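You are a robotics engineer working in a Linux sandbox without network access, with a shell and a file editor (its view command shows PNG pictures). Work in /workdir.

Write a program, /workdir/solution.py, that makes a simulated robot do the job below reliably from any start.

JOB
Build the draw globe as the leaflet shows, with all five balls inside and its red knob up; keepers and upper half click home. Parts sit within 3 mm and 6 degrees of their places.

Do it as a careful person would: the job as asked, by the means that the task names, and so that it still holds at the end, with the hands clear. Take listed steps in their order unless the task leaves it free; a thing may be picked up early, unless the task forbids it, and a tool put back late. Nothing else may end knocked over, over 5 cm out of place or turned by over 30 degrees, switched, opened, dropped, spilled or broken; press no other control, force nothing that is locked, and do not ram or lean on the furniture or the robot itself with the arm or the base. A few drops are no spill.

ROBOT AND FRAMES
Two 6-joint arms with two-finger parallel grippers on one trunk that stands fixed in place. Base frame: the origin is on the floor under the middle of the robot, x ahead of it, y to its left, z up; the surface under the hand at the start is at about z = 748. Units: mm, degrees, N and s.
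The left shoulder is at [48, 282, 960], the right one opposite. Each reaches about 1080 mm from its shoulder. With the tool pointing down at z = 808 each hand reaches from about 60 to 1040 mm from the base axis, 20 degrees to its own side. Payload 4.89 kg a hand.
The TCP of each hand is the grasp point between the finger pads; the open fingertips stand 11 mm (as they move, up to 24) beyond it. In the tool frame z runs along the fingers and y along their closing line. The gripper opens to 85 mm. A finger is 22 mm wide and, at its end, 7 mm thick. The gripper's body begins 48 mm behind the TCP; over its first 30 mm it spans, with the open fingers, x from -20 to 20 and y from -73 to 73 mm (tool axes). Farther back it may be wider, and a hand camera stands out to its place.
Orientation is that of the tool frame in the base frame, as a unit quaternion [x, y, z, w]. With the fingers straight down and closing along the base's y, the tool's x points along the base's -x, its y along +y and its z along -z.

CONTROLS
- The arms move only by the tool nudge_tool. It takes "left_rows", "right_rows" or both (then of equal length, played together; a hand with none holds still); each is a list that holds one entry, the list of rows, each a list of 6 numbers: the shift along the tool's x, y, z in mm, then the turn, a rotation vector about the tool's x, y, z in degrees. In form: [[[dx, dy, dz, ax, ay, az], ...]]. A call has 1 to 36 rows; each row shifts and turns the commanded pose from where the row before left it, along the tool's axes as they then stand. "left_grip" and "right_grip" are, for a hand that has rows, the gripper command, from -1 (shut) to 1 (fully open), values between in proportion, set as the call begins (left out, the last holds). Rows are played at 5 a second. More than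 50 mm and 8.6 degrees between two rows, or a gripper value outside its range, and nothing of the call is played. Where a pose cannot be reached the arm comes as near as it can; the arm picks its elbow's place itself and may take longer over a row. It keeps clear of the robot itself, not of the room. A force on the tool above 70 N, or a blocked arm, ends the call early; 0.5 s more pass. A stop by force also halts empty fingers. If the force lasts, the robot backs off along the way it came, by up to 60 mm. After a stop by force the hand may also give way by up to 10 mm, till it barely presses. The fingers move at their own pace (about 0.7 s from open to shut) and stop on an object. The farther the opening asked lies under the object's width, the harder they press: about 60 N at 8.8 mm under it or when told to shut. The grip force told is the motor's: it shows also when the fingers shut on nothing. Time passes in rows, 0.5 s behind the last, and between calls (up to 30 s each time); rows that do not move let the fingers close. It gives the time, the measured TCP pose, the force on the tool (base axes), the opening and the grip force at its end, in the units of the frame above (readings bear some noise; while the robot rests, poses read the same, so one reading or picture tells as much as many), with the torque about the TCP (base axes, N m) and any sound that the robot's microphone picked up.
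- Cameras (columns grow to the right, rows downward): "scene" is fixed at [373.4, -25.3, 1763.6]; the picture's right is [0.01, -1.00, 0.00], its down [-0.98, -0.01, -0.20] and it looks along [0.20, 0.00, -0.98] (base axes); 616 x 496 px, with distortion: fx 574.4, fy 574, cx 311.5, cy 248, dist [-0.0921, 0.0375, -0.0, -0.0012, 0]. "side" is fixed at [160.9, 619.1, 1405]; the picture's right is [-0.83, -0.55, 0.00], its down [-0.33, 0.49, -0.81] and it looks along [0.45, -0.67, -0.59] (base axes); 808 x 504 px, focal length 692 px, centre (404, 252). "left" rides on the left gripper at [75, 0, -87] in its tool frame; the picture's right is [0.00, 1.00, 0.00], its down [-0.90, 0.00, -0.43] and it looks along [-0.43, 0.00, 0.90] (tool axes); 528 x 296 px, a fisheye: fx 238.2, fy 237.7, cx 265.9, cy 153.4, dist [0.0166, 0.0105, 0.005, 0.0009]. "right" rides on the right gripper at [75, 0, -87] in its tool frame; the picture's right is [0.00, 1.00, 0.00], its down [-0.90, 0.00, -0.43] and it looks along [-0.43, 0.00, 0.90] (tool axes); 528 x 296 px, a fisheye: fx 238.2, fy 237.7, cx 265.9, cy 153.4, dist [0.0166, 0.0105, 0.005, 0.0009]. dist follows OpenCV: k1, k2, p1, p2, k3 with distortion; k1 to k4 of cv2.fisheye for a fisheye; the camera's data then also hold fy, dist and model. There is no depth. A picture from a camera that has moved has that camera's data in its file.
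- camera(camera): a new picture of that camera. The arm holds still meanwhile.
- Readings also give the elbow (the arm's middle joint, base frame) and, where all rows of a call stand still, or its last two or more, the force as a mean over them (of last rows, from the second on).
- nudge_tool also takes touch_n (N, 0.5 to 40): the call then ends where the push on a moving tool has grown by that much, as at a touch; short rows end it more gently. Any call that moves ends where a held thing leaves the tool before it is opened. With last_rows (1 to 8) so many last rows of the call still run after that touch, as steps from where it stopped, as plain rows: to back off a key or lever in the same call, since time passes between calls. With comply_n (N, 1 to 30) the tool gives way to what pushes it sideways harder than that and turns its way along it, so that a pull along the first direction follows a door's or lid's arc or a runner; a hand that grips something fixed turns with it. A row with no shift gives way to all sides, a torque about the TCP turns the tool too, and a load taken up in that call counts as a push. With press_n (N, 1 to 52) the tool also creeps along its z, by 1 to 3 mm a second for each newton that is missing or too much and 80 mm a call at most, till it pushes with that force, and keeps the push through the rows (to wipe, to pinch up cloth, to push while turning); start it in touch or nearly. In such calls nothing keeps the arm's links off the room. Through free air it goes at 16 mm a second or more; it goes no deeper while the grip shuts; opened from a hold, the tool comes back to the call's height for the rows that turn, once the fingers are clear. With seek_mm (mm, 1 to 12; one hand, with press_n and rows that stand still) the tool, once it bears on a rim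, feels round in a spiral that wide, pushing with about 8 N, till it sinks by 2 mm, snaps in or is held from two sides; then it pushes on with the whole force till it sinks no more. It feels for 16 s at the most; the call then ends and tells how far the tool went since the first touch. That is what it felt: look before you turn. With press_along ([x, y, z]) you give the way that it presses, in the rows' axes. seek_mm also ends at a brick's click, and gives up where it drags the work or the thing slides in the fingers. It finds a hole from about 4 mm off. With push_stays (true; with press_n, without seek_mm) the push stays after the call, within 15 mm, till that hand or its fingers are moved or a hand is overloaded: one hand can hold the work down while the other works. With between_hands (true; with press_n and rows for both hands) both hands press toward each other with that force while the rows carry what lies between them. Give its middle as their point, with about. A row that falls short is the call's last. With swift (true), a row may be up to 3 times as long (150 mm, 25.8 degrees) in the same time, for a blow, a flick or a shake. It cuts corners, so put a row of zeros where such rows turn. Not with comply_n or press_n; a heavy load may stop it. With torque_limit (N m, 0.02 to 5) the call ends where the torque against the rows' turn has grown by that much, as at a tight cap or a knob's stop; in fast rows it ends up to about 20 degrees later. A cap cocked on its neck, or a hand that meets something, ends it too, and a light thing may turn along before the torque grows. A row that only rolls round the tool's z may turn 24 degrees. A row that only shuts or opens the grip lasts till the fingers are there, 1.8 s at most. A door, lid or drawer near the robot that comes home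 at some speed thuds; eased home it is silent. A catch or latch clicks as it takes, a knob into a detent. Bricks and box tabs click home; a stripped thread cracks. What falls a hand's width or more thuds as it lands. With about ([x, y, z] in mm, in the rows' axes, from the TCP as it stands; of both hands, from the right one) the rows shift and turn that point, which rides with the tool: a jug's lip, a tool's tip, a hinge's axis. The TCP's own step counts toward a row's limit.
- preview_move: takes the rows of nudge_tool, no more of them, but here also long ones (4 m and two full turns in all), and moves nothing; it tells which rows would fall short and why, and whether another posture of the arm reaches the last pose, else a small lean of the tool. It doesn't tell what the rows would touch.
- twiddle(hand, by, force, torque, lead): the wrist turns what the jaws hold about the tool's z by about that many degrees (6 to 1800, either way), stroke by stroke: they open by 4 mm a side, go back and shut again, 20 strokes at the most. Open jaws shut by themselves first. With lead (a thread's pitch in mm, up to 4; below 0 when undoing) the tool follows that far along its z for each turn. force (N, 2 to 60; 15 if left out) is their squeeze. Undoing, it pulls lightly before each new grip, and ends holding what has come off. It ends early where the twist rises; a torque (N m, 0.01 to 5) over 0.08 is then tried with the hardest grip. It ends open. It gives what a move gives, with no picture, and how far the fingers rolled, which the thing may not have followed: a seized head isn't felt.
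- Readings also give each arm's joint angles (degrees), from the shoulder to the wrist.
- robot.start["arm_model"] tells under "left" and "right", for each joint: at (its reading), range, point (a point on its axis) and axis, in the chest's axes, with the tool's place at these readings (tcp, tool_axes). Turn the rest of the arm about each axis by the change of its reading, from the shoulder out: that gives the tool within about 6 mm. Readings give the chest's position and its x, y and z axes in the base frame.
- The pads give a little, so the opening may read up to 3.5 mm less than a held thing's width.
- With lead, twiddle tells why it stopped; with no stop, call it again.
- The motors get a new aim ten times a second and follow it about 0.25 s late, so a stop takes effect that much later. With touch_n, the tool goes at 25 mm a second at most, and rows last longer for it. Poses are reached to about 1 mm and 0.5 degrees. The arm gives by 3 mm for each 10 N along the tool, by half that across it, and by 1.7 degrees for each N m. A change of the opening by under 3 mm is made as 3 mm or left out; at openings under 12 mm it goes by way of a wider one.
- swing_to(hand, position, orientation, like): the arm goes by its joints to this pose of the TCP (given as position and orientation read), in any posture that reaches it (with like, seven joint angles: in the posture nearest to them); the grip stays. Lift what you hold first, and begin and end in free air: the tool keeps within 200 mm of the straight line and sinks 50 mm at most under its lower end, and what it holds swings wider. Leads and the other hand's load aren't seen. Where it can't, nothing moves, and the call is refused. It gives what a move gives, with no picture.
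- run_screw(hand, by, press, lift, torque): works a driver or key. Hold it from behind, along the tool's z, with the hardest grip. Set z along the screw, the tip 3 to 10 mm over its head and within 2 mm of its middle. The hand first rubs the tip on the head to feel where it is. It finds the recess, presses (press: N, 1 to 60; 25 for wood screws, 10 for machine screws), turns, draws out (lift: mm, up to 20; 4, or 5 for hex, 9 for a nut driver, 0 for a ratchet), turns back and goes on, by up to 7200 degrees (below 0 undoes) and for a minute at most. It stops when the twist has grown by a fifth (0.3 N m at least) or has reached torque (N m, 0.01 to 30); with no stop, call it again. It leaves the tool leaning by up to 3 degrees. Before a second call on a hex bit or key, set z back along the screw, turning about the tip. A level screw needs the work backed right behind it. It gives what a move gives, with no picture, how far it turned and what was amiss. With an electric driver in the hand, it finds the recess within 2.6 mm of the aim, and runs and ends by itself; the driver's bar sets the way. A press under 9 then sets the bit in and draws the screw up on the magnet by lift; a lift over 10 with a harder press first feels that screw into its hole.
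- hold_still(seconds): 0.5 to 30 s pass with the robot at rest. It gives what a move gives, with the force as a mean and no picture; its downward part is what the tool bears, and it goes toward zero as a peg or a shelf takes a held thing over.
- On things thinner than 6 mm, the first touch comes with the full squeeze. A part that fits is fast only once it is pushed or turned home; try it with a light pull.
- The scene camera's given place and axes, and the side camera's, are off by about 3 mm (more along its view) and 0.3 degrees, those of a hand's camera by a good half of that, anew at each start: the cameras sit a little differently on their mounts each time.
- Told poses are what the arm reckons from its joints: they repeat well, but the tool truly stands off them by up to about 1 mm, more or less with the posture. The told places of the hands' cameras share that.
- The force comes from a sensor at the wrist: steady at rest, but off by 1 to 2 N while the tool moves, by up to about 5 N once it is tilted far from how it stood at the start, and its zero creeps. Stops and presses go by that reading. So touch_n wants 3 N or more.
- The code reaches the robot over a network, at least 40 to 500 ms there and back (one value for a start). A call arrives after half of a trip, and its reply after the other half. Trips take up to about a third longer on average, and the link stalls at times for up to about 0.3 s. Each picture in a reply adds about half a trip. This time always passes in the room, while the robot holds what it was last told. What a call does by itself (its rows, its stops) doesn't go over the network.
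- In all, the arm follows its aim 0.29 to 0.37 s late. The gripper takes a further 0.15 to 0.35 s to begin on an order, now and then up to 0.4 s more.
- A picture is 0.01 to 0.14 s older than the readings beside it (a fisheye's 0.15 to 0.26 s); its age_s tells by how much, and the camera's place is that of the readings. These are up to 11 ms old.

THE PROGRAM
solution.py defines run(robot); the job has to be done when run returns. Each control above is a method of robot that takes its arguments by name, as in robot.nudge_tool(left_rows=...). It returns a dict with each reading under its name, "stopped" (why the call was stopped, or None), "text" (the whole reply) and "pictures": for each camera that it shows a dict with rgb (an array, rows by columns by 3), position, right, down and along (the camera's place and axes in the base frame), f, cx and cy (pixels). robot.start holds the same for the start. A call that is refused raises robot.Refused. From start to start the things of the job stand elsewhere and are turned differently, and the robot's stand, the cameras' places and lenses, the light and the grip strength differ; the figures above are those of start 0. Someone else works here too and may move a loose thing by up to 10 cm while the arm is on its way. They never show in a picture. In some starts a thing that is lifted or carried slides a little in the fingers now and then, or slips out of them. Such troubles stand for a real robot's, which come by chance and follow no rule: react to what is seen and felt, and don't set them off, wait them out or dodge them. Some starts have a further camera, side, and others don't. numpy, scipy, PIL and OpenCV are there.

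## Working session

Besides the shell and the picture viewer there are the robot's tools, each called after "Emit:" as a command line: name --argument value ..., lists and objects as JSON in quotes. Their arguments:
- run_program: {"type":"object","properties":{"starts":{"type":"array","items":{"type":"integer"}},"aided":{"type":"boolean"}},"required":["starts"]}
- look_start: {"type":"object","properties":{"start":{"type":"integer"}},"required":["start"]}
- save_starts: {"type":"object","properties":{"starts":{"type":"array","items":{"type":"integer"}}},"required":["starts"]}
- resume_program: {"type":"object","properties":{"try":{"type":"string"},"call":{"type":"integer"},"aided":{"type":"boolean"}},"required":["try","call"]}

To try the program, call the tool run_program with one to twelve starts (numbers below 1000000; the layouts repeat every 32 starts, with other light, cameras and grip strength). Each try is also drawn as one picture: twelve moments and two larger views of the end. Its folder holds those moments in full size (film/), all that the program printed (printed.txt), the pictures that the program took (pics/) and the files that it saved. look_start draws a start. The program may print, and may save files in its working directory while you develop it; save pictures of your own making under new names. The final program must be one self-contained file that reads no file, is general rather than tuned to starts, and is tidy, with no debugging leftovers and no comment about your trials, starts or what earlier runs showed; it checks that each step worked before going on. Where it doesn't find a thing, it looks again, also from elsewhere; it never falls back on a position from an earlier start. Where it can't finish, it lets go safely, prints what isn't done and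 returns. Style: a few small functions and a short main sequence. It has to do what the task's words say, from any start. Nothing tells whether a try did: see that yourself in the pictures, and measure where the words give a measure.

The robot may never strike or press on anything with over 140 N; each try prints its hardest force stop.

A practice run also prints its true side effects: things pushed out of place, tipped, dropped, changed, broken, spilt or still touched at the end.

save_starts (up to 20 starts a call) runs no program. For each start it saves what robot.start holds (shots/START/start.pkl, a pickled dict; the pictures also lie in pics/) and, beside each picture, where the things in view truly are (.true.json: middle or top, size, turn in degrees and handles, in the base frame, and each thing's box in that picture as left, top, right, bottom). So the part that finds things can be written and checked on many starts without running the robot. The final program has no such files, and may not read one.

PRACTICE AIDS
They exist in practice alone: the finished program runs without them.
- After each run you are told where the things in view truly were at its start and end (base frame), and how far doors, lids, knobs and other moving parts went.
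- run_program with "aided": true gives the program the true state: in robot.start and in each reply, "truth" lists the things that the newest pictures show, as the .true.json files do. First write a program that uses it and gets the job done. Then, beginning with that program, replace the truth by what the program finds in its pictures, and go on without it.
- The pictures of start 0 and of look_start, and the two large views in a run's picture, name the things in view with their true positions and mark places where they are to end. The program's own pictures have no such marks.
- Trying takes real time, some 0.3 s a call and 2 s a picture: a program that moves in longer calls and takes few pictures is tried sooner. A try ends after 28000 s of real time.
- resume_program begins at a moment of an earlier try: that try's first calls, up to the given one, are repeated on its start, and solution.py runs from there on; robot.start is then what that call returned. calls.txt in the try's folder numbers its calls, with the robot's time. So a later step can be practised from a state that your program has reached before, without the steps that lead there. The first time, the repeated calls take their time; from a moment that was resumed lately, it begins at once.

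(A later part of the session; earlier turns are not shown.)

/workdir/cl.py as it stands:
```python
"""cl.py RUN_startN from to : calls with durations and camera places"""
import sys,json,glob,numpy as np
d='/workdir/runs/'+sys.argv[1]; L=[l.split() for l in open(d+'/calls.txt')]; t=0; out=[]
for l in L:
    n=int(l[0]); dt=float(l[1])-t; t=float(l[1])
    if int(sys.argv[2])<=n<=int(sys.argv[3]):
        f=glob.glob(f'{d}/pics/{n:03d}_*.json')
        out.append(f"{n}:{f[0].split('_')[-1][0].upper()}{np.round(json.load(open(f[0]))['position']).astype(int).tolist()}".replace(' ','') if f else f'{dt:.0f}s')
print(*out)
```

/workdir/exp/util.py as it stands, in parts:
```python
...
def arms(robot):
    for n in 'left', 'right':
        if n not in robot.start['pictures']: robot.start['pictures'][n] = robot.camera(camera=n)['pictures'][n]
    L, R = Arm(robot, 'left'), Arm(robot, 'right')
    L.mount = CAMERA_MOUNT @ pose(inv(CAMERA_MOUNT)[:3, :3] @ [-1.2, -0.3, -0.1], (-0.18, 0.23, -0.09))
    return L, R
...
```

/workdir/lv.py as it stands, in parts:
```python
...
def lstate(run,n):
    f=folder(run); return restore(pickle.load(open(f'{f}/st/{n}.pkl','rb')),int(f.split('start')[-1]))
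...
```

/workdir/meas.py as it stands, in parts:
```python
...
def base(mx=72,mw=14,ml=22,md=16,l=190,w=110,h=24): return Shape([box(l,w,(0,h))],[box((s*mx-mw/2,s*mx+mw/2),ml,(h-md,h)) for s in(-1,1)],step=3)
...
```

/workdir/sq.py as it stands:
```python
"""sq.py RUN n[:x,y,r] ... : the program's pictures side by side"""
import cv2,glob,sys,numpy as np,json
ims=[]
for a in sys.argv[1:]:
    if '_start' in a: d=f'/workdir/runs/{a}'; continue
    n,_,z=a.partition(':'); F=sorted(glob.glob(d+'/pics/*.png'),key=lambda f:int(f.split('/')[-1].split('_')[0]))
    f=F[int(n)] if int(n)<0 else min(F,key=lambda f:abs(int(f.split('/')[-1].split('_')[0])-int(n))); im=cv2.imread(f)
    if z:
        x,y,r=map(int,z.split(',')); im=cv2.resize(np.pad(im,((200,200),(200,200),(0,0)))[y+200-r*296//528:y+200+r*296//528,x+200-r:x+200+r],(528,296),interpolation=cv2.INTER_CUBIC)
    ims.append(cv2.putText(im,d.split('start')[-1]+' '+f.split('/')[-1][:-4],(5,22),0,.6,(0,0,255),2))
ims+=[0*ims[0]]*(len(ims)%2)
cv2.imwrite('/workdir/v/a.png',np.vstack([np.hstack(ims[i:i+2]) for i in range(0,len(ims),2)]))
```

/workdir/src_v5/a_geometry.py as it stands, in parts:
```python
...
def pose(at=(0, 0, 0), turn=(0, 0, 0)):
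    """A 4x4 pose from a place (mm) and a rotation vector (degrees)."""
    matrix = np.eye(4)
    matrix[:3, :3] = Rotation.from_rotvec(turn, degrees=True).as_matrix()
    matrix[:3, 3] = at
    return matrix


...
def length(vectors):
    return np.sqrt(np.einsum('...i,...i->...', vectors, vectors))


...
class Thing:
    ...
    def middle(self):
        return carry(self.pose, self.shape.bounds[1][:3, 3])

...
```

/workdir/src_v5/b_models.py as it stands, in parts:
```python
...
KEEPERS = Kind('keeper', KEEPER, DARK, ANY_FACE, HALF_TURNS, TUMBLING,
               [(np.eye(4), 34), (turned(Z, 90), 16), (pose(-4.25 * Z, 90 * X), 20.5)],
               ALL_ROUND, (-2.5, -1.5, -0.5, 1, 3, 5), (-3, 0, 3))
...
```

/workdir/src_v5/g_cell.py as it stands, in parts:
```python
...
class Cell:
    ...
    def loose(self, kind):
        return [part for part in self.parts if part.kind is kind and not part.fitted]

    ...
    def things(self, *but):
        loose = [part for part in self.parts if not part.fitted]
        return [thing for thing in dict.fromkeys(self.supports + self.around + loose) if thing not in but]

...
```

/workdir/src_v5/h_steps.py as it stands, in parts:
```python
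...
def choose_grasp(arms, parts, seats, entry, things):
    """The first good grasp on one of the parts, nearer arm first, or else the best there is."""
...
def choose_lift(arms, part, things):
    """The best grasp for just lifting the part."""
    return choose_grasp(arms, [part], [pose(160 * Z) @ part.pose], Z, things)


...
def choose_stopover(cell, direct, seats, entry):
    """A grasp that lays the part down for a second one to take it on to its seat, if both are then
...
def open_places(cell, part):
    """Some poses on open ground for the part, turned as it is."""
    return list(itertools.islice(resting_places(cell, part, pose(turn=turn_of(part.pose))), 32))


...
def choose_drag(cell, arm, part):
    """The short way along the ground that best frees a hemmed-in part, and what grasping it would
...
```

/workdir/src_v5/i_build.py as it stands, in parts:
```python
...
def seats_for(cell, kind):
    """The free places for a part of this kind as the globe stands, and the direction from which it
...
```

View /workdir/runs/050_start1069/film.png

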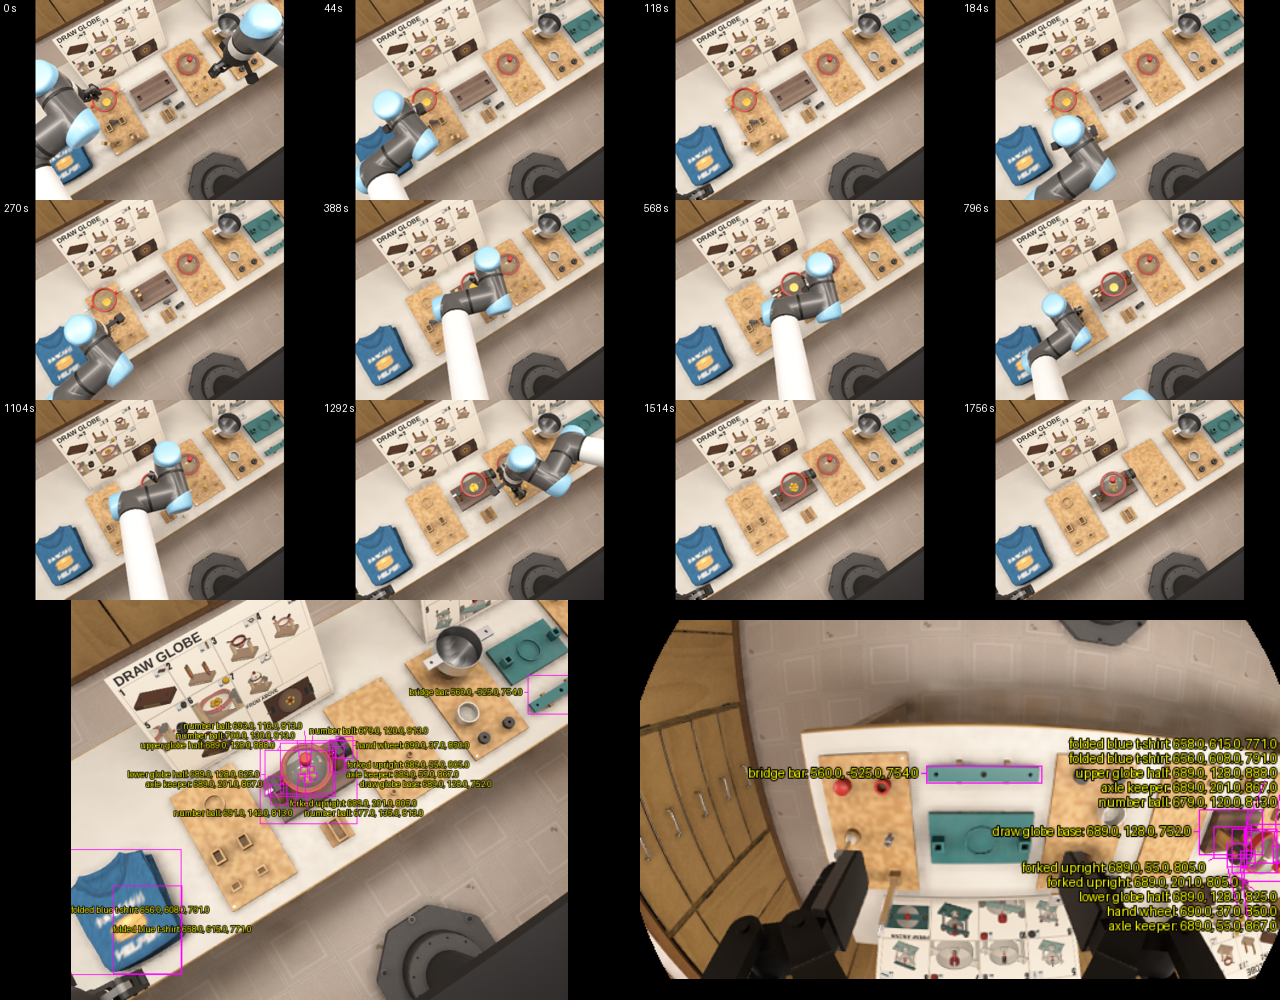

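```bash
cd /workdir && python sq.py 050_start1069 164:266,153,130 166:266,153,130 168:266,153,130 213 217 233; cat lv.py; cat exp/log.py; cat src/b_models.py | sed -n 1,210p
```

```text
"""lv.py RUN call[:x,y,r] ... : overlays the logged state on logged views -> v/a.png"""
from o2 import *
def restore(d,s):
    robot=types.SimpleNamespace(start=common.start(s%32)); cell=Cell(robot); K={k.name:k for k in [*PLACES,BASES]}
    if d['bench'] is not None:
        cell.bench=Part(BENCHES,d['bench']); cell.bench.doubt=1; cell.table.pose=d['bench']
    cell.around=[Thing(SHIRTS,d['around'][0],2),Thing(OTHER_KIT,d['around'][0],3),Thing(OTHER_TRAY,d['around'][0]),Thing(LEAFLET,d['around'][-1],4)] if d['around'] else []
    cell.parts=[Part(K[n],w) for n,w,f in d['parts']]; cell.base=cell.parts[0] if cell.parts else None
    for p,(n,w,f) in zip(cell.parts,d['parts']): p.fitted,p.doubt=f,1 if f else p.doubt
    for a,(m,o,b,t) in zip(cell.arms,d['arms']): a.mount,a.offset,a.bias,a.tool=m,o,b,t
    return cell
def folder(run): return sorted(glob.glob(f'/workdir/runs/{run}*'))[0]
def lstate(run,n):
    f=folder(run); return restore(pickle.load(open(f'{f}/st/{n}.pkl','rb')),int(f.split('start')[-1]))
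def lview(run,n,cell=None):
    f=folder(run); name,p,gap,d,ld,truth=pickle.load(open(f'{f}/st/v{n}.pkl','rb'))
    c=cell or restore(d,int(f.split('start')[-1])); a=c.arms[name=='right']; a.reading=dict(a.reading); a.reading[name+'_finger_gap']=gap
    if ld and not cell: a.load=c.parts[ld]; a.hold=inv(a.tool)@a.load.pose
    v=View(p,a); v.truth=truth; return c,v
def calls(run): return sorted(int(os.path.basename(x)[1:-4]) for x in glob.glob(folder(run)+'/st/v*.pkl'))
if __name__=='__main__':
    ims=[]
    for a in sys.argv[2:]:
        n,_,z=a.partition(':'); cell,v=lview(sys.argv[1],int(n))
        if z:
            x,y,r=map(int,z.split(',')); k=220/r; im=np.pad(draw(v,cell.parts,k),((440,440),(440,440),(0,0))); im=im[int(y*k)+440-185:int(y*k)+440+185,int(x*k)+440-330:int(x*k)+440+330]
        else: im=draw(v,cell.parts,1.25)
        ims.append(cv2.putText(im.copy(),n,(30,30),0,.8,(0,255,255),2))
    ims+=[np.zeros_like(ims[0])]*(len(ims)%2)
    cv2.imwrite('v/a.png',np.vstack([np.hstack(ims[i:i+2]) for i in range(0,len(ims),2)]))


# ================================================================== DEV ONLY: logging and resuming
import os, pickle, sys, time, json, traceback
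np.set_printoptions(precision=1, suppress=True, linewidth=200, floatmode='fixed')
NAME = {'base': 'draw globe base', 'upright': 'forked upright', 'keeper': 'axle keeper', 'hand wheel': 'hand wheel', 'ball': 'number ball', 'lower half': 'lower globe half', 'upper half': 'upper globe half'}
class D: calls = 0; t = 0; truth = []; cell = None; last = None; t0 = time.time(); views = []
def LOG(*a):
    with open('log.txt', 'a') as f: print(f'[{D.calls} {D.t:.0f}s]', *a, file=f)
class Proxy:
    def __init__(s, r): s._r = r; s.start = r.start; s.Refused = r.Refused
    def __getattr__(s, n):
        def call(**k):
            out = getattr(s._r, n)(**k); D.calls += 1; D.t = out.get('t', D.t)
            if n == 'camera':
                D.truth = out.get('truth') or []
                D.last = out['pictures'][k['camera']]
            if out.get('stopped') or out.get('heard'): LOG('   ', n, 'stopped:', str(out.get('stopped')).split('; the comm')[0][:130], '| heard:', out.get('heard'))
            return out
        return call
def terr(p):
    T = [t for t in D.truth if t['name'] == NAME.get(p.kind.name)]
    if not T: return ''
    t = min(T, key=lambda t: length(t['centre'] - p.middle)); tilt = np.degrees(np.arccos(p.pose[2, 2].clip(-1, 1)))
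    top = carry(p.pose, p.shape.points); c = (top.min(0) + top.max(0)) / 2
    return f"err{c - t['centre']} tilt {tilt:.0f}/{t.get('tilt')} yaw {np.degrees(np.arctan2(p.pose[1,0],p.pose[0,0])):.0f}/{t.get('yaw')}"
def state(cell):
    return dict(bench=cell.bench and cell.bench.pose, around=[t.pose for t in cell.around], parts=[(p.kind.name, p.pose, p.fitted) for p in cell.parts],
                arms=[(a.mount, a.offset, a.bias, a.tool) for a in cell.arms])
def restore(cell, d):
    K = {k.name: k for k in [*PLACES, BASES]}
    cell.bench = Part(BENCHES, d['bench']); cell.bench.doubt = 1; cell.table.pose = d['bench']
    cell.around = [Thing(SHIRTS,d['around'][0],2),Thing(OTHER_KIT,d['around'][0],3),Thing(OTHER_TRAY,d['around'][0]),Thing(LEAFLET,d['around'][-1],4)]
    cell.parts = [Part(K[n], w) for n, w, f in d['parts']]; cell.base = cell.parts[0]
    for p, (n, w, f) in zip(cell.parts, d['parts']): p.fitted, p.doubt = f, 1 if f else p.doubt
    for a, (m, o, b, t) in zip(cell.arms, d['arms']): a.mount, a.offset, a.bias, a.tool = m, o, b, t
def wrap(name, after=None, before=None, owner=None):
    f = getattr(owner, name) if owner else globals()[name]
    def g(*a, **k):
        b = before(*a, **k) if before else None
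        out = f(*a, **k)
        if after: after(out, b, *a, **k)
        return out
    setattr(owner, name, g) if owner else globals().__setitem__(name, g)
def _fit(cell, kind):
    os.makedirs('st', exist_ok=True); pickle.dump(state(cell), open(f'st/{D.calls}.pkl', 'wb')); LOG(f'== {kind.name} (real {time.time()-D.t0:.0f}s cpu {time.process_time():.0f}s)')
def _look(v, b, arm):
    os.makedirs('st', exist_ok=True)
    pickle.dump((arm.name, D.last, arm.gap, state(D.cell), arm.load and D.cell.parts.index(arm.load), D.truth), open(f'st/v{D.calls}.pkl', 'wb')); v.n = D.calls
def _like(out, b, part, views, others):
    who = sys._getframe(2).f_code.co_name
    if who not in ('find', 'still_there') and not (who == 'inspect' and not out < SURE): LOG(f'    like {who} {part.kind.name} {out:.2f}', terr(part))
tl = lambda T: np.degrees(np.arccos(-T[2, 2].clip(-1, 1)))
def _pick(cell, g, views): g.grip is None or LOG(f'  pick {g.arm.name} cost {g.cost:.1f} tilt {tl(g.part.pose@g.grip):.0f}/{tl(g.seat@g.grip):.0f} w {g.width} at', (inv(cell.bench.pose) @ g.part.pose)[:3, 3], 'up', g.part.pose[2, :3])
def delta(a, b): e = inv(a) @ b; return np.r_[e[:3, 3], turn_of(e)]
class Trouble(Exception):
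    def __init__(s, m): super().__init__(m); os.makedirs('st', exist_ok=True); pickle.dump(state(D.cell), open(f'st/t{D.calls}.pkl', 'wb')); LOG('!! TROUBLE', m, 'in', [f.name for f in traceback.extract_stack()[-5:-1]])
wrap('fit_one', before=_fit); wrap('look', _look, owner=Arm); wrap('likeness', _like)
wrap('pick_up', lambda o, b, c, g, v: LOG(f'  held gap {g.arm.gap:.1f}'), _pick)
wrap('choose_stopover', lambda o, b, c, g, *a: LOG(f'    cheaper {g.cost:.1f} {o.cost:.1f}'))
wrap('choose_drag', lambda o, *a: LOG('    roll', o))
wrap('lower_onto', lambda o, b, arm, seat, entry, *a: LOG(f'    short {shortfall(arm, seat, entry):.1f} F', np.array(arm.reading[arm.name+'_contact_force'])))
wrap('sighted', lambda o, b, cell, view, seat: LOG(f'    sighted {edge_share(cell.globe, [view], cell.things()):.2f}', (o - seat)[:3, 3], terr(view.arm.load) if view.arm.load else ''))
wrap('still_there', lambda o, b, p, v, th: LOG(f'    there {o} {p.kind.name} edge {edge_share([p], [v], th, .5):.2f}', terr(p)))
wrap('press', lambda o, b, arm, f, *a, **k: LOG(f'    press {f} moved', arm.tool[:3, 3] - b, 'clicked', arm.clicked), lambda arm, *a, **k: arm.tool[:3, 3].copy(), owner=Arm)
wrap('take_stock', lambda o, b, cell, *v: LOG('  stock', *[f'{p.kind.name[:3]}{(inv(cell.bench.pose) @ p.pose)[:3, 3].round().astype(int)}' for p in cell.parts]))
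wrap('find_base', lambda o, b, cell, v: LOG('  calib', *[np.r_[delta(CAMERA_MOUNT, a.mount), a.offset] for a in cell.arms], terr(cell.base)))
wrap('check_globe', lambda o, b, cell, *a: LOG('    globe', *[f'{p.kind.name[:3]}{cell.misfit(p)[0][:2]}' for p in cell.globe[1:]], 'base moved', delta(b, cell.base.pose)[[0, 1, 5]]), lambda cell, *a: cell.base.pose)
wrap('lead', before=lambda cell, p, sh: LOG('== lead', p.kind.name, delta(p.pose, sh[0] @ p.pose)))
wrap('push_on', before=lambda *a: LOG('== lead push'))
wrap('feel_hold', lambda o, b, cell, arm, *a: LOG('    felt', (arm.tool @ arm.hold - arm.tool @ b)[2, 3].round(2), terr(arm.load)), lambda cell, arm, *a: arm.hold)
wrap('slide_in', lambda o, *a: o or LOG('    NOT IN'))
_init, _run, _prepare = Cell.__init__, run, prepare
def _cell(s, robot): _init(s, robot); D.cell = s
Cell.__init__ = _cell
def prepare(cell):
    if cell.arms[0].robot.start.get('pictures') and cell.arms[0].robot.start['t'] < 1: return _prepare(cell)
    folder, call = open('/workdir/resume.txt').read().split(); D.calls = int(call)
    restore(cell, pickle.load(open(f'/workdir/runs/{folder}/st/{call}.pkl', 'rb')))
    for a in cell.arms: a.tool = a.measured
    return True
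def run(robot):
    try: _run(Proxy(robot))
    except Exception: LOG(traceback.format_exc()); raise
    import resource; LOG(f'END real {time.time()-D.t0:.0f}s cpu {time.process_time():.0f}s rss {resource.getrusage(0).ru_maxrss>>10}')


# ------------------------------------------------------------------ the hand

CAMERA_MOUNT = pose((75, 0, -87), -25.5 * Y) @ turned(Z, 90)
ALONG_X = turned(Y, 90)
DOWN = turned(Y, 180)


def fingertip(gap):
    """How far the fingertips stand beyond the TCP at this opening."""
    return np.sqrt(57.5 ** 2 - (gap / 2 - 5.5) ** 2) - 33


def finger_solids(gap):
    """The two pads with their backs, and the links behind them."""
    tip, pad = fingertip(gap), gap / 2
    solids = [box(width, (pad + inner, pad + outer), (tip - back, tip - front), side)
              for width, inner, outer, back, front in
              [(22, 0, 7.5, 37.5, 0), (15, 7, 13.5, 37.5, 10), (28, 2, 24, 48, 36), (40, 0, 31, 85, 44)]
              for side in (np.eye(4), turned(Z, 180))]
    return solids[:4], solids[4:]


PAD_FACES = np.array(list(itertools.product(np.linspace(-10, 10, 11), (-0.5, 0.5), np.arange(-31, 0, 1.5))))
PALM = [rod(38, (-150, -63)), box(40, 60, (-70, -48))]
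CAMERA_BODY = [box(44, 36, (-40, 3), CAMERA_MOUNT), box((30, 80), 24, (-125, -100))]
PAD_EDGES = np.array([((x, y * side, z), along) for side in (-1, 1) for x, y, z, along in
                      [(x, y, z, Z) for x, y in ((-11, 42.55), (11, 44.1)) for z in range(-22, 5, 2)]
                      + [(x, 42.55, z, X) for x in range(-6, 7, 2) for z in (10.7, -26.8)]])


def contact(shape, tool, gap):
    """How much of the pads lies on the shape, with the tool at this pose in the shape's frame."""
    faces = carry(tool, PAD_FACES * (1, gap, 1) + fingertip(gap) * Z)
    return (shape.distance(faces) < 0.8) @ (1 - (PAD_FACES[:, 0] / 13) ** 2)


@functools.cache
def gripper_shape(gap):
    pads, links = finger_solids(gap)
    return Shape(pads + links + PALM)


@functools.cache
def gripper_points(gap, coarseness=1):
    """Points on the hand, each with the extra room that it wants: rows of x, y, z, room."""
    pads, links = finger_solids(gap)
    rows = []
    for solids, step, room in (pads, 3.5, 0), (links, 8, 2), (PALM + CAMERA_BODY, 14, 8):
        points = Shape(solids).surface(step * coarseness)
        rows.append(np.c_[points, np.full(len(points), room)])
    return np.vstack(rows)


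# ------------------------------------------------------------------ the bench and the kit

def socket(x, y, size, foot, top):
    """The four walls of a holder."""
    (long, wide), at, wall = size, pose((x, y, 0)), 4.3
    return [wall_box for side in (at, at @ turned(Z, 180)) for wall_box in
            (box((long / 2 - wall, long / 2), wide, (foot, top), side),
             box(long - 2 * wall, (wide / 2 - wall, wide / 2), (foot, top), side))]


TABLE_HEIGHT = 740
BENCH = Shape(
    [box((-165, 135), (125, 290), (0, 8)), box((-165, 135), (-295, -125), (0, 8)),
     box((-160, -100), 60, (0, 4)), *socket(-130, 0, (55, 27), 4, 16),
     *socket(-45, 190, (33, 25), 8, 26), *socket(-45, 255, (33, 25), 8, 26),
     *socket(-120, 190, (20, 24.5), 8, 16), *socket(-120, 255, (20, 24.5), 8, 16)],
    bulk=[rod(22, (8, 15), pose((65, 208, 0)))]
    + [rod(6, (8, 16), pose((x, y, 0))) for x, y in
       [(-125, -155), (-125, -210), (-125, -265), (-70, -183), (-70, -237)]],
    step=6)
TABLE = Shape([box((-207, 600), 2400, (-60, 0))])
LEANING = pose(154 * X, 28.5 * Y)
LEAFLET = Shape([box((0, 3), 420, (0, 306), LEANING)], bulk=[box((0, 200), 420, (0, 306), LEANING)], step=8)
SHIRTS = Shape([box((-148, 72), (387, 580), (0, 62))])
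OTHER_TRAY = Shape([box((-165, 135), (-525, -360), (0, 8))])
OTHER_KIT = Shape([box((-165, 135), (-1000, -535), (0, 50)), rod(27, (8, 35), pose((-60, -410, 0))),
                   box((-145, -115), (-500, -395), (8, 26)), rod(46, (8, 60), pose((65, -445, 0))),
                   rod(55, (45, 114), pose((65, -445, 0))), box((48, 82), (-540, -350), (105, 115)),
                   box((0, 200), (-1000, -400), (0, 306), LEANING)])

BASE = Shape([box(190, 110, (0, 24))],
             [box((x - 7.6, x + 7.6), 23.4, (6, 24)) for x in (-73, 73)], step=4)
UPRIGHT = Shape([box(14, 34, (18, 117.8)), box(14, 22, (0, 18))], [box(14, 10, (100, 117.8))])
KEEPER = Shape([box(16, 34, 12), box(13.4, 9, (-14.5, -6))], step=2)
WHEEL = Shape([rod(21.6, 16, ALONG_X)], marks=[box(16, 15.6, 15.6)], step=2)
BALL = Shape([ball(7.5)])
LOWER_HALF = Shape(
    [rod(54, 13.6), rod(6.8, 129, ALONG_X), rod(4, 166, ALONG_X),
     box((82.5, 100), 8, 8), box((-100, -82.5), 8, 8)],
    [rod(47, 13.6), ball(47), box(240, 240, (6.8, 120))],
    marks=[rod(19, (-44.6, -44.5))], bulk=[ball(50), rod(18, (-56, -47))])
UPPER_HALF = Shape([rod(54, (7, 12)), rod(46, (0, 7)), rod(12, (55, 73))],
                   [rod(43, (0, 12)), box(240, 240, (-120, 0))], bulk=[ball(50, (0, 0, 7))])


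def spins(axis, step):
    return [turned(axis, angle) for angle in range(0, 360, step)]


class Kind:
    """A kind of thing. It may lie in any of its `rests`; `twins` are the turns that leave it the
    same. `pinches` are frames whose y is a line along which the fingers may close on it, each
    with the width there; the fingers come in at the `angles`, `depths` and `offsets` about it."""

    def __init__(self, name, shape, colour, rests, twins, slack, pinches=(), angles=(), depths=(), offsets=(0,)):
        self.name, self.shape, self.colour, self.slack = name, shape, colour, slack
        self.rests, self.twins = np.array(rests), np.array(twins)
        self.choices = pinches, angles, depths, offsets
        self.size = length(shape.bounds[2])

    def apart(self, one, other):
        """By how many mm and how many degrees two poses of it differ."""
        shift = length(carry(one, self.shape.bounds[1][:3, 3]) - carry(other, self.shape.bounds[1][:3, 3]))
        trace = np.trace((inv(one) @ other @ self.twins)[:, :3, :3], axis1=1, axis2=2).max()
        return np.array([shift, np.degrees(np.arccos(np.clip((trace - 1) / 2, -1, 1)))])

    def all_ways(self, poses):
        """The poses, each turned in the ways that leave the part the same."""
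        return np.array([where @ twin for where in poses for twin in self.twins[::len(self.twins) // 13 + 1]])

    def probes(self):
        """Points inside it, just outside it, on its edges and on its surface."""
        random = np.random.default_rng(0)
        _, frame, half = self.shape.bounds
        margin = 4 + self.size / 20
        points = carry(frame, random.uniform(-1, 1, (30000, 3)) * (half + margin + 2))
        depth = self.shape.distance(points)
        plain = Shape(self.shape.solids, self.shape.holes + self.shape.marks).distance(points) < -1.5
        return (points[plain][:60], points[np.abs(depth - margin) < 2][:60],
                random.permutation(self.shape.creases[:, 0])[:120],
                random.permutation(self.shape.points)[:100])

    def grips(self):
        """The TCP's poses on the part, the widths there, and the shares of the best contact."""
        found = []
        for (frame, width), angle, depth, offset, flip in itertools.product(*self.choices, HALF_TURNS):
            grip = frame @ DOWN @ turned(Y, angle) @ pose((offset, 0, depth - fingertip(width))) @ flip
            if self.shape.distance(carry(grip, gripper_points(width + 8)[::3, :3]), True).min() > 1:
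                found.append((grip, width, contact(self.shape, grip, width)))
        grips, widths, contacts = map(np.array, zip(*found))
        return grips, widths, contacts / contacts.max()


class Part(Thing):
    def __init__(self, kind, where):
        super().__init__(kind.shape, where, doubt=2)
        self.kind, self.fitted, self.missed = kind, False, False
        self.laid_at = np.zeros(3)

    def settle(self, supports):
        """Lays it level, and onto its support, if it nearly lies so."""
        up, middle = self.pose[2, :3], self.middle
        level = unit(np.where(np.abs(up) < 0.05, 0, up))
        self.pose = self.pose @ pose(turn=np.degrees(np.cross(level, up)))
        self.pose = pose(middle - self.middle) @ self.pose
        gap = distance(supports, carry(self.pose, self.shape.points), True).min()
        if -2 - self.kind.size / 20 < gap < 6:
            self.pose = pose(-gap * Z) @ self.pose


DARK, WOOD, WALNUT, RED, YELLOW, EDGE, ROOM = range(7)
LEVEL = [np.eye(4)]
ANY_FACE = [*spins(X, 180), turned(X, 90), turned(Y, 90)]
HALF_TURNS = spins(Z, 180)
FIXED = 1e-3
SLIDING = 4, 4, FIXED, FIXED, FIXED, 3
ROLLING = 3, 3, 1.5, FIXED, FIXED, FIXED
TUMBLING = 3, 3, 1.5, 5, 5, 5
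ALL_ROUND = range(-165, 181, 15)
BENCHES = Kind('bench', BENCH, WOOD, LEVEL, LEVEL, SLIDING)
BASES = Kind('base', BASE, WALNUT, LEVEL, HALF_TURNS, SLIDING)
UPRIGHTS = Kind('upright', UPRIGHT, WOOD, ANY_FACE, HALF_TURNS, TUMBLING,
                [(pose(z * Z, yaw * Z), width) for z in (30, 65, 100) for yaw, width in ((0, 34), (90, 14))],
                ALL_ROUND, (0, 4, 8, 15))
KEEPERS = Kind('keeper', KEEPER, DARK, ANY_FACE, HALF_TURNS, TUMBLING,
               [(np.eye(4), 34), (turned(Z, 90), 16), (pose(-4.25 * Z, 90 * X), 20.5)],
               ALL_ROUND, (-2.5, -1.5, -0.5, 1, 3, 5), (-3, 0, 3))
WHEELS = Kind('hand wheel', WHEEL, DARK, [ALONG_X, *spins(X, 30)[:3]],
              [a @ b for a in spins(X, 90) for b in HALF_TURNS], TUMBLING,
              [(spin, 43) for spin in spins(X, 15)[:12]], ALL_ROUND, (-1, 2, 6, 10), (-4, 0, 4))
BALLS = Kind('ball', BALL, YELLOW, LEVEL, spins(Z, 30), ROLLING, [(spin, 15) for spin in spins(Z, 15)[:12]],
             (-45, -30, -15, 0, 15, 30, 45), (2, 3.5, 5), (-8.5, -5, 0, 5, 8.5))
LOWER_HALVES = Kind('lower half', LOWER_HALF, RED, LEVEL, HALF_TURNS, TUMBLING,
                    [(side @ turned(Z, yaw) @ pose(51 * Y), 8) for side in HALF_TURNS for yaw in range(-40, 41, 20)]
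                    + [(side @ pose(67 * X, roll * X), 13.6) for side in HALF_TURNS for roll in range(-90, 91, 15)],
                    range(-30, 31, 15), (2, 4))
UPPER_HALVES = Kind('upper half', UPPER_HALF, RED, [turned(X, 128), *LEVEL], spins(Z, 5), TUMBLING,
                    [(spin @ pose(66 * Z), 24) for spin in spins(Z, 20)[:9]]
                    + [(spin @ pose((0, 48.5, 9.5), 180 * Y), 11) for spin in spins(Z, 20)],
                    range(-75, 76, 15), (1, 4, 7), (-3, 0, 3))

# The parts' places on the base, whose name plate faces -y, in the order of the leaflet's steps.
PLACES = {UPRIGHTS: [pose((x, 0, 6.2)) for x in (-73, 73)],
          LOWER_HALVES: [pose((0, 0, 110))],
          KEEPERS: [pose((x, 0, 130.2)) for x in (-73, 73)],
          WHEELS: [pose((91, 0, 110))],
          BALLS: [pose((0, 0, 92))] * 5,
          UPPER_HALVES: [pose((0, 0, 110))]}
CLICKING = KEEPERS, UPPER_HALVES
```

View /workdir/v/a.png

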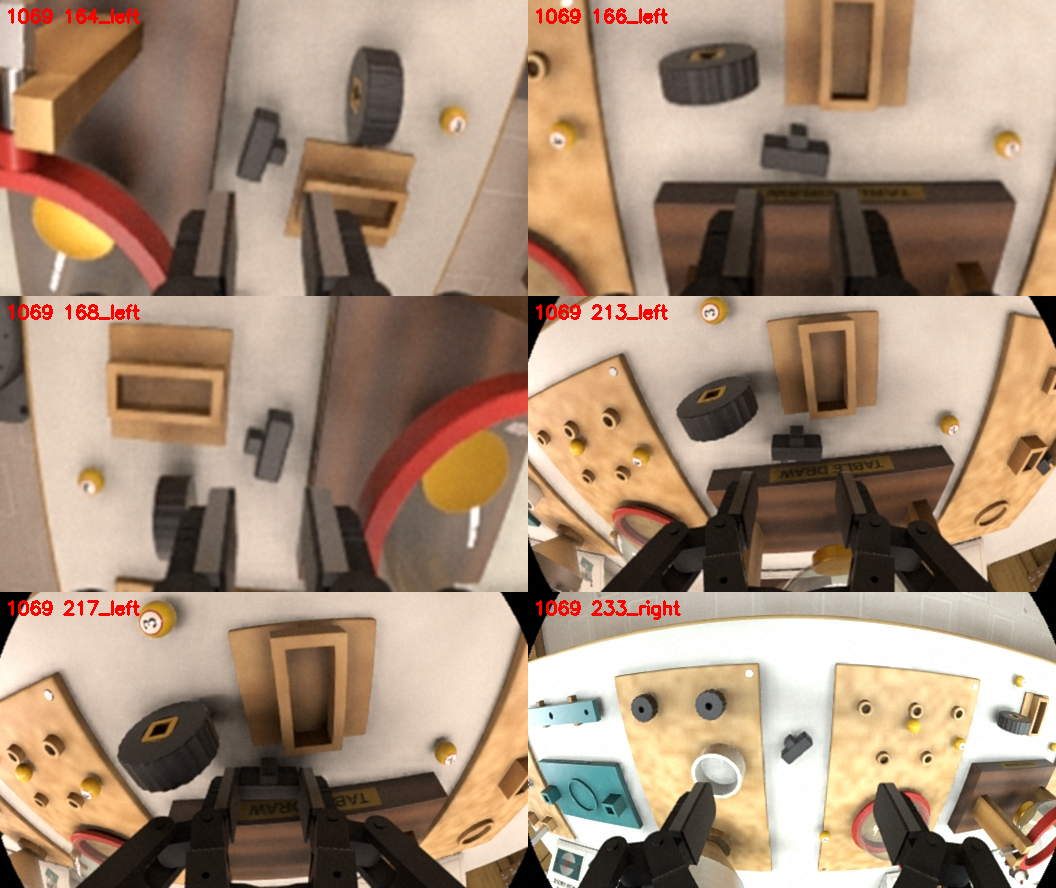

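```bash
cd /workdir && ls runs/021_start45/st | grep -v '^v' | sort -n | tr '\n' ' '; grep -E '==|pick|cheaper|roll|TROUBLE' runs/021_start45/log.txt | cut -c1-150 | head -30; cat > k1.py <<'EOF'
"""k1.py STATE : planner costs for the nearest keeper, jittered"""
from o6 import *
rng=np.random.default_rng(0)
for t in range(int(sys.argv[2])):
    cell=lstate(*sys.argv[1].split(':'))
    part=min(cell.loose(KEEPERS),key=lambda p:length(p.middle-cell.base.middle))
    if t:
        for p in cell.parts:
            if not p.fitted: p.pose=pose([*rng.normal(0,.7,2),0])@p.pose
        m=pose([*rng.normal(0,1.2,2),0])
        for p in cell.globe: p.pose=m@p.pose
    seats,entry=seats_for(cell,KEEPERS); th=cell.things()
    d=choose_grasp(cell.arms,[part],seats,entry,th); lift=choose_lift(cell.arms,part,th)
    dr=choose_drag(cell,cell.arms[0],part); st=choose_stopover(cell,d,seats,entry); op=choose_grasp(cell.arms,[part],open_places(cell,part),Z,th)
    tl=lambda g:g.grip is not None and round(np.degrees(np.arccos(-(part.pose@g.grip)[2,2])))
    print(t,part.middle.round(),'direct %.1f lift %.1f'%(d.cost,lift.cost),tl(lift),'drag %.1f'%dr[0],'stop %.1f'%st.cost,tl(st),'open %.1f'%op.cost,tl(op),flush=True)
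EOF
```

```text
t247.pkl 40.pkl 66.pkl 91.pkl 115.pkl 130.pkl 151.pkl 177.pkl 198.pkl 231.pkl 253.pkl 281.pkl 302.pkl 323.pkl 343.pkl 376.pkl 397.pkl 431.pkl [40 77s] == upright (real 331s cpu 66s)
[47 127s]   pick left cost 0.0 tilt 0/0 w 14 at [-110.3  281.9    8.0] up [-0.0  0.0  1.0]
[66 181s] == upright (real 409s cpu 76s)
[72 198s]   pick left cost 0.0 tilt 0/0 w 14 at [-147.2  170.7    8.0] up [0.0 0.0 1.0]
[91 244s] == lower half (real 464s cpu 78s)
[97 261s]   pick left cost 0.0 tilt 0/0 w 8 at [ 65.7 207.8  64.9] up [ 0.0 -0.0  1.0]
[115 302s] == keeper (real 508s cpu 82s)
[121 320s]     roll (np.float64(2.0321853035218416), array([ 8.3, -8.3,  0.0]))
[130 346s] == keeper (real 543s cpu 88s)
[136 360s]     cheaper 22.0 2.6
[136 360s]   pick left cost 2.6 tilt 0/0 w 20.5 at [-18.3 218.1  16.0] up [-1.0  0.0  0.0]
[151 408s] == keeper (real 595s cpu 100s)
[157 424s]   pick left cost 5.9 tilt 45/45 w 34.0 at [  0.4 189.5  16.0] up [-1.0  0.0 -0.0]
[177 475s] == keeper (real 651s cpu 105s)
[183 493s]     cheaper 22.0 6.4
[183 493s]   pick left cost 6.4 tilt 15/15 w 34.0 at [-75.2 -25.0   8.0] up [-1.0  0.0 -0.0]
[198 549s] == keeper (real 728s cpu 126s)
[204 563s]   pick left cost 5.9 tilt 45/46 w 34.0 at [-150.0 -190.4   16.0] up [-1.0  0.0 -0.0]
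[231 631s] == hand wheel (real 790s cpu 132s)
[237 652s]   pick left cost 0.4 tilt 1/0 w 43 at [-122.0  -63.5   21.6] up [-0.0  1.0 -0.0]
[247 674s] !! TROUBLE it slid in the fingers in ['repeat', 'g', 'fit_one', 'insert']
[253 692s] == hand wheel (real 836s cpu 135s)
[260 715s]   pick right cost 0.4 tilt 2/0 w 43 at [-149.3 -239.6   29.6] up [-0.0  1.0  0.0]
[281 764s] == ball (real 891s cpu 140s)
[288 788s]   pick left cost 0.1 tilt 0/0 w 15 at [-81.5  87.8  10.8] up [ 0.0 -0.0  1.0]
[302 822s] == ball (real 933s cpu 145s)
[309 843s]   pick right cost 0.4 tilt 0/0 w 15 at [  41.2 -292.8   15.5] up [ 0.0 -0.0  1.0]
[323 877s] == ball (real 970s cpu 148s)
[329 891s]   pick right cost 1.3 tilt 0/0 w 15 at [-109.2 -211.8   15.5] up [ 0.0 -0.0  1.0]
[343 923s] == ball (real 1001s cpu 150s)
```

```bash
cd /workdir && (OMP_NUM_THREADS=1 timeout 500 python k1.py 021_start45:177 8 > /tmp/k1a.txt 2>&1 &) ; OMP_NUM_THREADS=1 timeout 500 python k1.py 021_start45:115 8; echo; sleep 20; cat /tmp/k1a.txt; python cl.py 050_start1069 36 132
```

```text
0 [611. 106. 748.] direct 22.0 lift 7.1 15 drag 4.2 stop 7.5 15 open 7.1 15
1 [611. 106. 748.] direct 22.0 lift 6.1 15 drag 3.9 stop 7.5 15 open 6.1 15
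2 [612. 106. 748.] direct 22.0 lift 5.7 15 drag 3.6 stop 7.3 15 open 5.7 15
3 [611. 106. 748.] direct 22.0 lift 7.9 15 drag 4.5 stop 8.2 15 open 7.9 15
4 [611. 106. 748.] direct 22.0 lift 6.6 15 drag 4.1 stop 7.6 15 open 6.6 15
5 [610. 106. 748.] direct 22.0 lift 7.3 15 drag 4.5 stop 7.5 15 open 7.3 15
6 [612. 105. 748.] direct 22.0 lift 5.6 15 drag 3.6 stop 7.4 15 open 5.6 15
7 [611. 105. 748.] direct 22.0 lift 8.0 15 drag 4.5 stop 8.3 15 open 8.0 15

0 [611. 106. 748.] direct 22.0 lift 6.5 15 drag 4.0 stop 7.5 15 open 6.5 15
1 [611. 106. 748.] direct 22.0 lift 7.2 15 drag 4.0 stop 7.5 15 open 7.2 15
2 [610. 106. 748.] direct 22.0 lift 6.0 15 drag 3.8 stop 7.4 15 open 6.0 15
3 [610. 107. 748.] direct 22.0 lift 6.3 15 drag 4.0 stop 7.5 15 open 6.3 15
4 [610. 105. 748.] direct 22.0 lift 6.1 15 drag 3.8 stop 7.5 15 open 6.1 15
5 [610. 107. 748.] direct 22.0 lift 6.9 15 drag 4.3 stop 7.5 15 open 6.9 15
6 [611. 107. 748.] direct 22.0 lift 7.1 15 drag 4.1 stop 7.4 15 open 7.1 15
7 [611. 106. 748.] direct 22.0 lift 7.0 15 drag 3.8 stop 7.5 15 open 7.0 15
36:R[660,-19,1011] 3s 38:R[659,169,1011] 5s 0s 41:R[625,105,1011] 0s 43:R[625,-86,1011] 1s 6s 46:R[475,-152,1011] 5s 48:R[476,38,1011] 4s 0s 51:R[661,-198,1009] 0s 53:R[660,-38,1012] 0s 5s 0s 12s 0s 59:L[598,311,1025] 0s 61:L[476,413,1023] 0s 12s 64:L[598,514,1024] 0s 2s 67:L[560,201,1023] 2s 69:L[440,302,1022] 2s 4s 72:L[561,404,1023] 2s 3s 75:L[561,200,1022] 2s 77:L[440,302,1023] 4s 4s 80:L[561,403,1022] 6s 0s 10s 84:L[520,231,983] 5s 0s 4s 0s 89:L[521,230,910] 6s 0s 92:L[615,204,964] 3s 2s 0s 2s 6s 0s 2s 4s 2s 102:L[650,22,1019] 3s 4s 105:L[652,240,1020] 6s 0s 108:L[598,311,1022] 0s 110:L[476,414,1023] 0s 112:L[598,514,1023] 0s 14s 3s 116:L[531,356,990] 2s 3s 2s 120:L[531,356,944] 2s 5s 0s 124:L[615,55,998] 4s 2s 3s 5s 0s 6s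 0s 132:L[654,32,1030]
```

```bash
cd /workdir && cat runs/050_start1069/pics/164_left.json | head -c 900; echo; sed -n 1,75p src/c_vision.py; grep -n "def likeness" -A22 src/*.py | cut -d- -f3-; grep -n "^LIKELY\|^SURE\|LIKELY, SURE" src/*.py; head -c 600 o2.py; cat common.py | head -30
```

```text
{"position": [628.3, 5.4, 964.2], "right": [-0.9856, -0.1692, 0.0042], "down": [-0.1509, 0.8905, 0.4292], "along": [-0.0764, 0.4223, -0.9032], "f": 238.2, "cx": 265.9, "cy": 153.4, "fy": 237.7, "dist": [0.0166, 0.0105, 0.005, 0.0009], "model": "fisheye", "age_s": 0.229}


# ------------------------------------------------------------------ pictures

EDGE_CONTRAST = 0.015
GAMMA = 2.2
SURE, LIKELY = 0.8, 0.55


def ramp(values, zero, one):
    return ((values - zero) / (one - zero)).clip(0, 1)


def edge_tensor(image, faint):
    """Per pixel: the products of the image's slopes, and the square of a slope too faint to count."""
    across, down = (cv2.Scharr(image, -1, dx, 1 - dx, scale=1 / 32) for dx in (1, 0))
    return np.stack([across * across, across * down, down * down, faint ** 2], -1)


class View:
    """A hand camera's picture, with the hand's own fingers as they stood in it."""

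    def __init__(self, picture, arm):
        self.arm, self.hand, self.told = arm, gripper_shape(round(arm.gap)), np.eye(4)
        self.told[:3] = np.stack([picture[key] for key in ('right', 'down', 'along', 'position')], 1)
        self.focal = np.array([picture['f'], picture['fy']])
        self.centre = np.array([picture['cx'], picture['cy']])
        self.lens = np.array(picture['dist'])
        self.rgb = cv2.GaussianBlur(picture['rgb'].astype(np.float32), (0, 0), 0.6)
        light = cv2.GaussianBlur((picture['rgb'].astype(np.float32) / 255 + 0.1) ** GAMMA, (0, 0), 0.6)
        self.tensor = edge_tensor(light, EDGE_CONTRAST * GAMMA * cv2.GaussianBlur(light, (0, 0), 2)).mean(2)

    def by_hue(self):
        view, yellow = copy.copy(self), np.log(self.rgb + 8) @ np.float32([0.5, 0.5, -1])
        view.tensor = edge_tensor(yellow, np.full_like(yellow, 0.04))
        return view

    def suited_to(self, thing):
        """This view; for a ball, which is about as bright as wood, with the edges of hue instead."""
        return self.by_hue if thing.shape is BALL else self

    @property
    def tool(self):
        return pose(self.arm.offset) @ self.told @ inv(CAMERA_MOUNT)

    @property
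    def camera(self):
        return self.tool @ self.arm.mount

    def colours(self):
        """Per pixel: how much it looks like each colour, like an edge and like wood in shade."""
        logs = np.log(self.rgb + 8)
        neutral = self.rgb[(np.abs(np.diff(logs)).max(-1) < 0.15) & (self.rgb.min(-1) > 110)]
        white = np.percentile(np.vstack([neutral, np.full((500, 3), 200)]), 70, axis=0)
        red, yellow = np.moveaxis(-np.diff(logs - np.log(white + 8)), -1, 0)
        light = (self.rgb / white).max(-1)
        wood = ramp(red, 0.04, 0.1) * ramp(yellow, 0.1, 0.2) * ramp(yellow - red, -0.04, 0.03)
        patches = ramp(yellow - np.abs(red), 0.18, 0.32) * ramp(red, -0.05, 0) * ramp(light, 0.5, 0.7)
        edge = np.sqrt(self.tensor[..., 0] + self.tensor[..., 2])
        around = cv2.GaussianBlur(edge, (0, 0), 3)
        return np.stack([
            ramp(light, 0.7, 0.5) * ramp(np.abs(red), 0.13, 0.07) * ramp(np.abs(yellow), 0.2, 0.1),
            wood,
            ramp(light, 0.9, 0.7) * ramp(red, 0.03, 0.1) * ramp(yellow, 0.35, 0.22),
            ramp(red - yellow, 0.15, 0.45),
            cv2.erode(cv2.dilate(patches, np.ones((9, 9))), np.ones((7, 7))),
            cv2.GaussianBlur((edge - around) / (around + 1.5 * np.sqrt(self.tensor[..., 3])), (0, 0), 0.7),
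            ramp(light / np.median([1, *light[wood > 0.9]]), 0.92, 0.78)], -1).astype(np.float16)

    def cues(self, backdrop, screens):
        """The colours, less the lit wood of the backdrop, and last where they count at all: not behind
        the hand or the screens."""
        cues, everywhere = self.colours.astype(np.float32), np.moveaxis(np.indices(self.rgb.shape[:2])[::-1], 0, -1)
src/c_vision.py:232:def likeness(part, views, others):
    """About 1 where the views show the part at its pose, near 0 where not; NaN if it is hidden."""
    inside = carry(part.pose, part.kind.probes[0])
    opaque = [Thing(other.shape.filled, other.pose) for other in others if other is not part]
    colours = colour_at(inside, part.kind.colour, views, opaque)
    if len(colours) < len(inside) / 4:
        return np.nan
    if part.kind is BALLS:
        return np.mean(colours) + edge_share([part], views, others) / 2
    return min(1, 2 * np.mean(colours)) * edge_share([part], views, others) / 0.55


def still_there(part, view, others):
    """Whether one view, with its glare and its narrow sight, speaks for the part being at its pose."""
    return edge_share([part], [view], others, 0.5) > 0.25 or not likeness(part, [view], others) < LIKELY


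def has_slid(shape, hold, before, after):
    """Whether a held part's edges have left the pixels where an earlier view shows them."""
    edges = before.outline(Thing(shape, before.tool @ hold))
    spots, normals = before.edge_normals(inv(before.arm.mount) @ hold, edges)
    offsets, weights = before.nearest_edges(spots, normals, 1.5)
    spots, weights = spots + offsets[:, None] * normals, weights * normals[:, 1] ** 2
src/c_vision.py:7:SURE, LIKELY = 0.8, 0.55
from o1 import *
def draw(v,things,k=1.5,cols=((0,255,0),(255,0,255),(255,255,0),(0,0,255))):
    im=cv2.resize(v.rgb[:,:,::-1].clip(0,255).astype(np.uint8),None,fx=k,fy=k,interpolation=cv2.INTER_CUBIC)
    for i,t in enumerate(things):
        e=v.outline(t,things)
        for p in v.project(carry(t.pose,e[:,0])): im[min(int((p[1]+.5)*k),len(im)-1),int((p[0]+.5)*k)]=cols[i%len(cols)]
    return im
def crops(views,part,r=45,k=3):
    out=[]
    for v in views:
        im=draw(v,[part],k); c=((v.project(part.middle[None])[0]+.5)*k).astype(int); R=r*k
        im=np.pad(im,((R,R),(R,R),(0,0))); oimport json,pickle,cv2,numpy as np
def truth(s):
    T={}
    for c in ['scene','left','right','side']:
        for t in json.load(open(f'/workdir/shots/{s}/pics/000_{c}.true.json'))['things']:
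            T[(t['name'],tuple(t['centre']))]=t
    return [T[k] for k in sorted(T)]
def start(s): return pickle.load(open(f'/workdir/shots/{s}/start.pkl','rb'))
def bench_truth(s):
    T=truth(s); lo=[t for t in T if t['name']=='lower globe half'][0]
    fix={15:(640,80,0),18:(590,-20,0),30:(690,30,0)}
    if s%32 in fix: return fix[s%32]
    x,y=lo['centre'][:2]
    return (x-65,y-208,0) if lo['yaw']<0 else (x+65,y+208,180)
```

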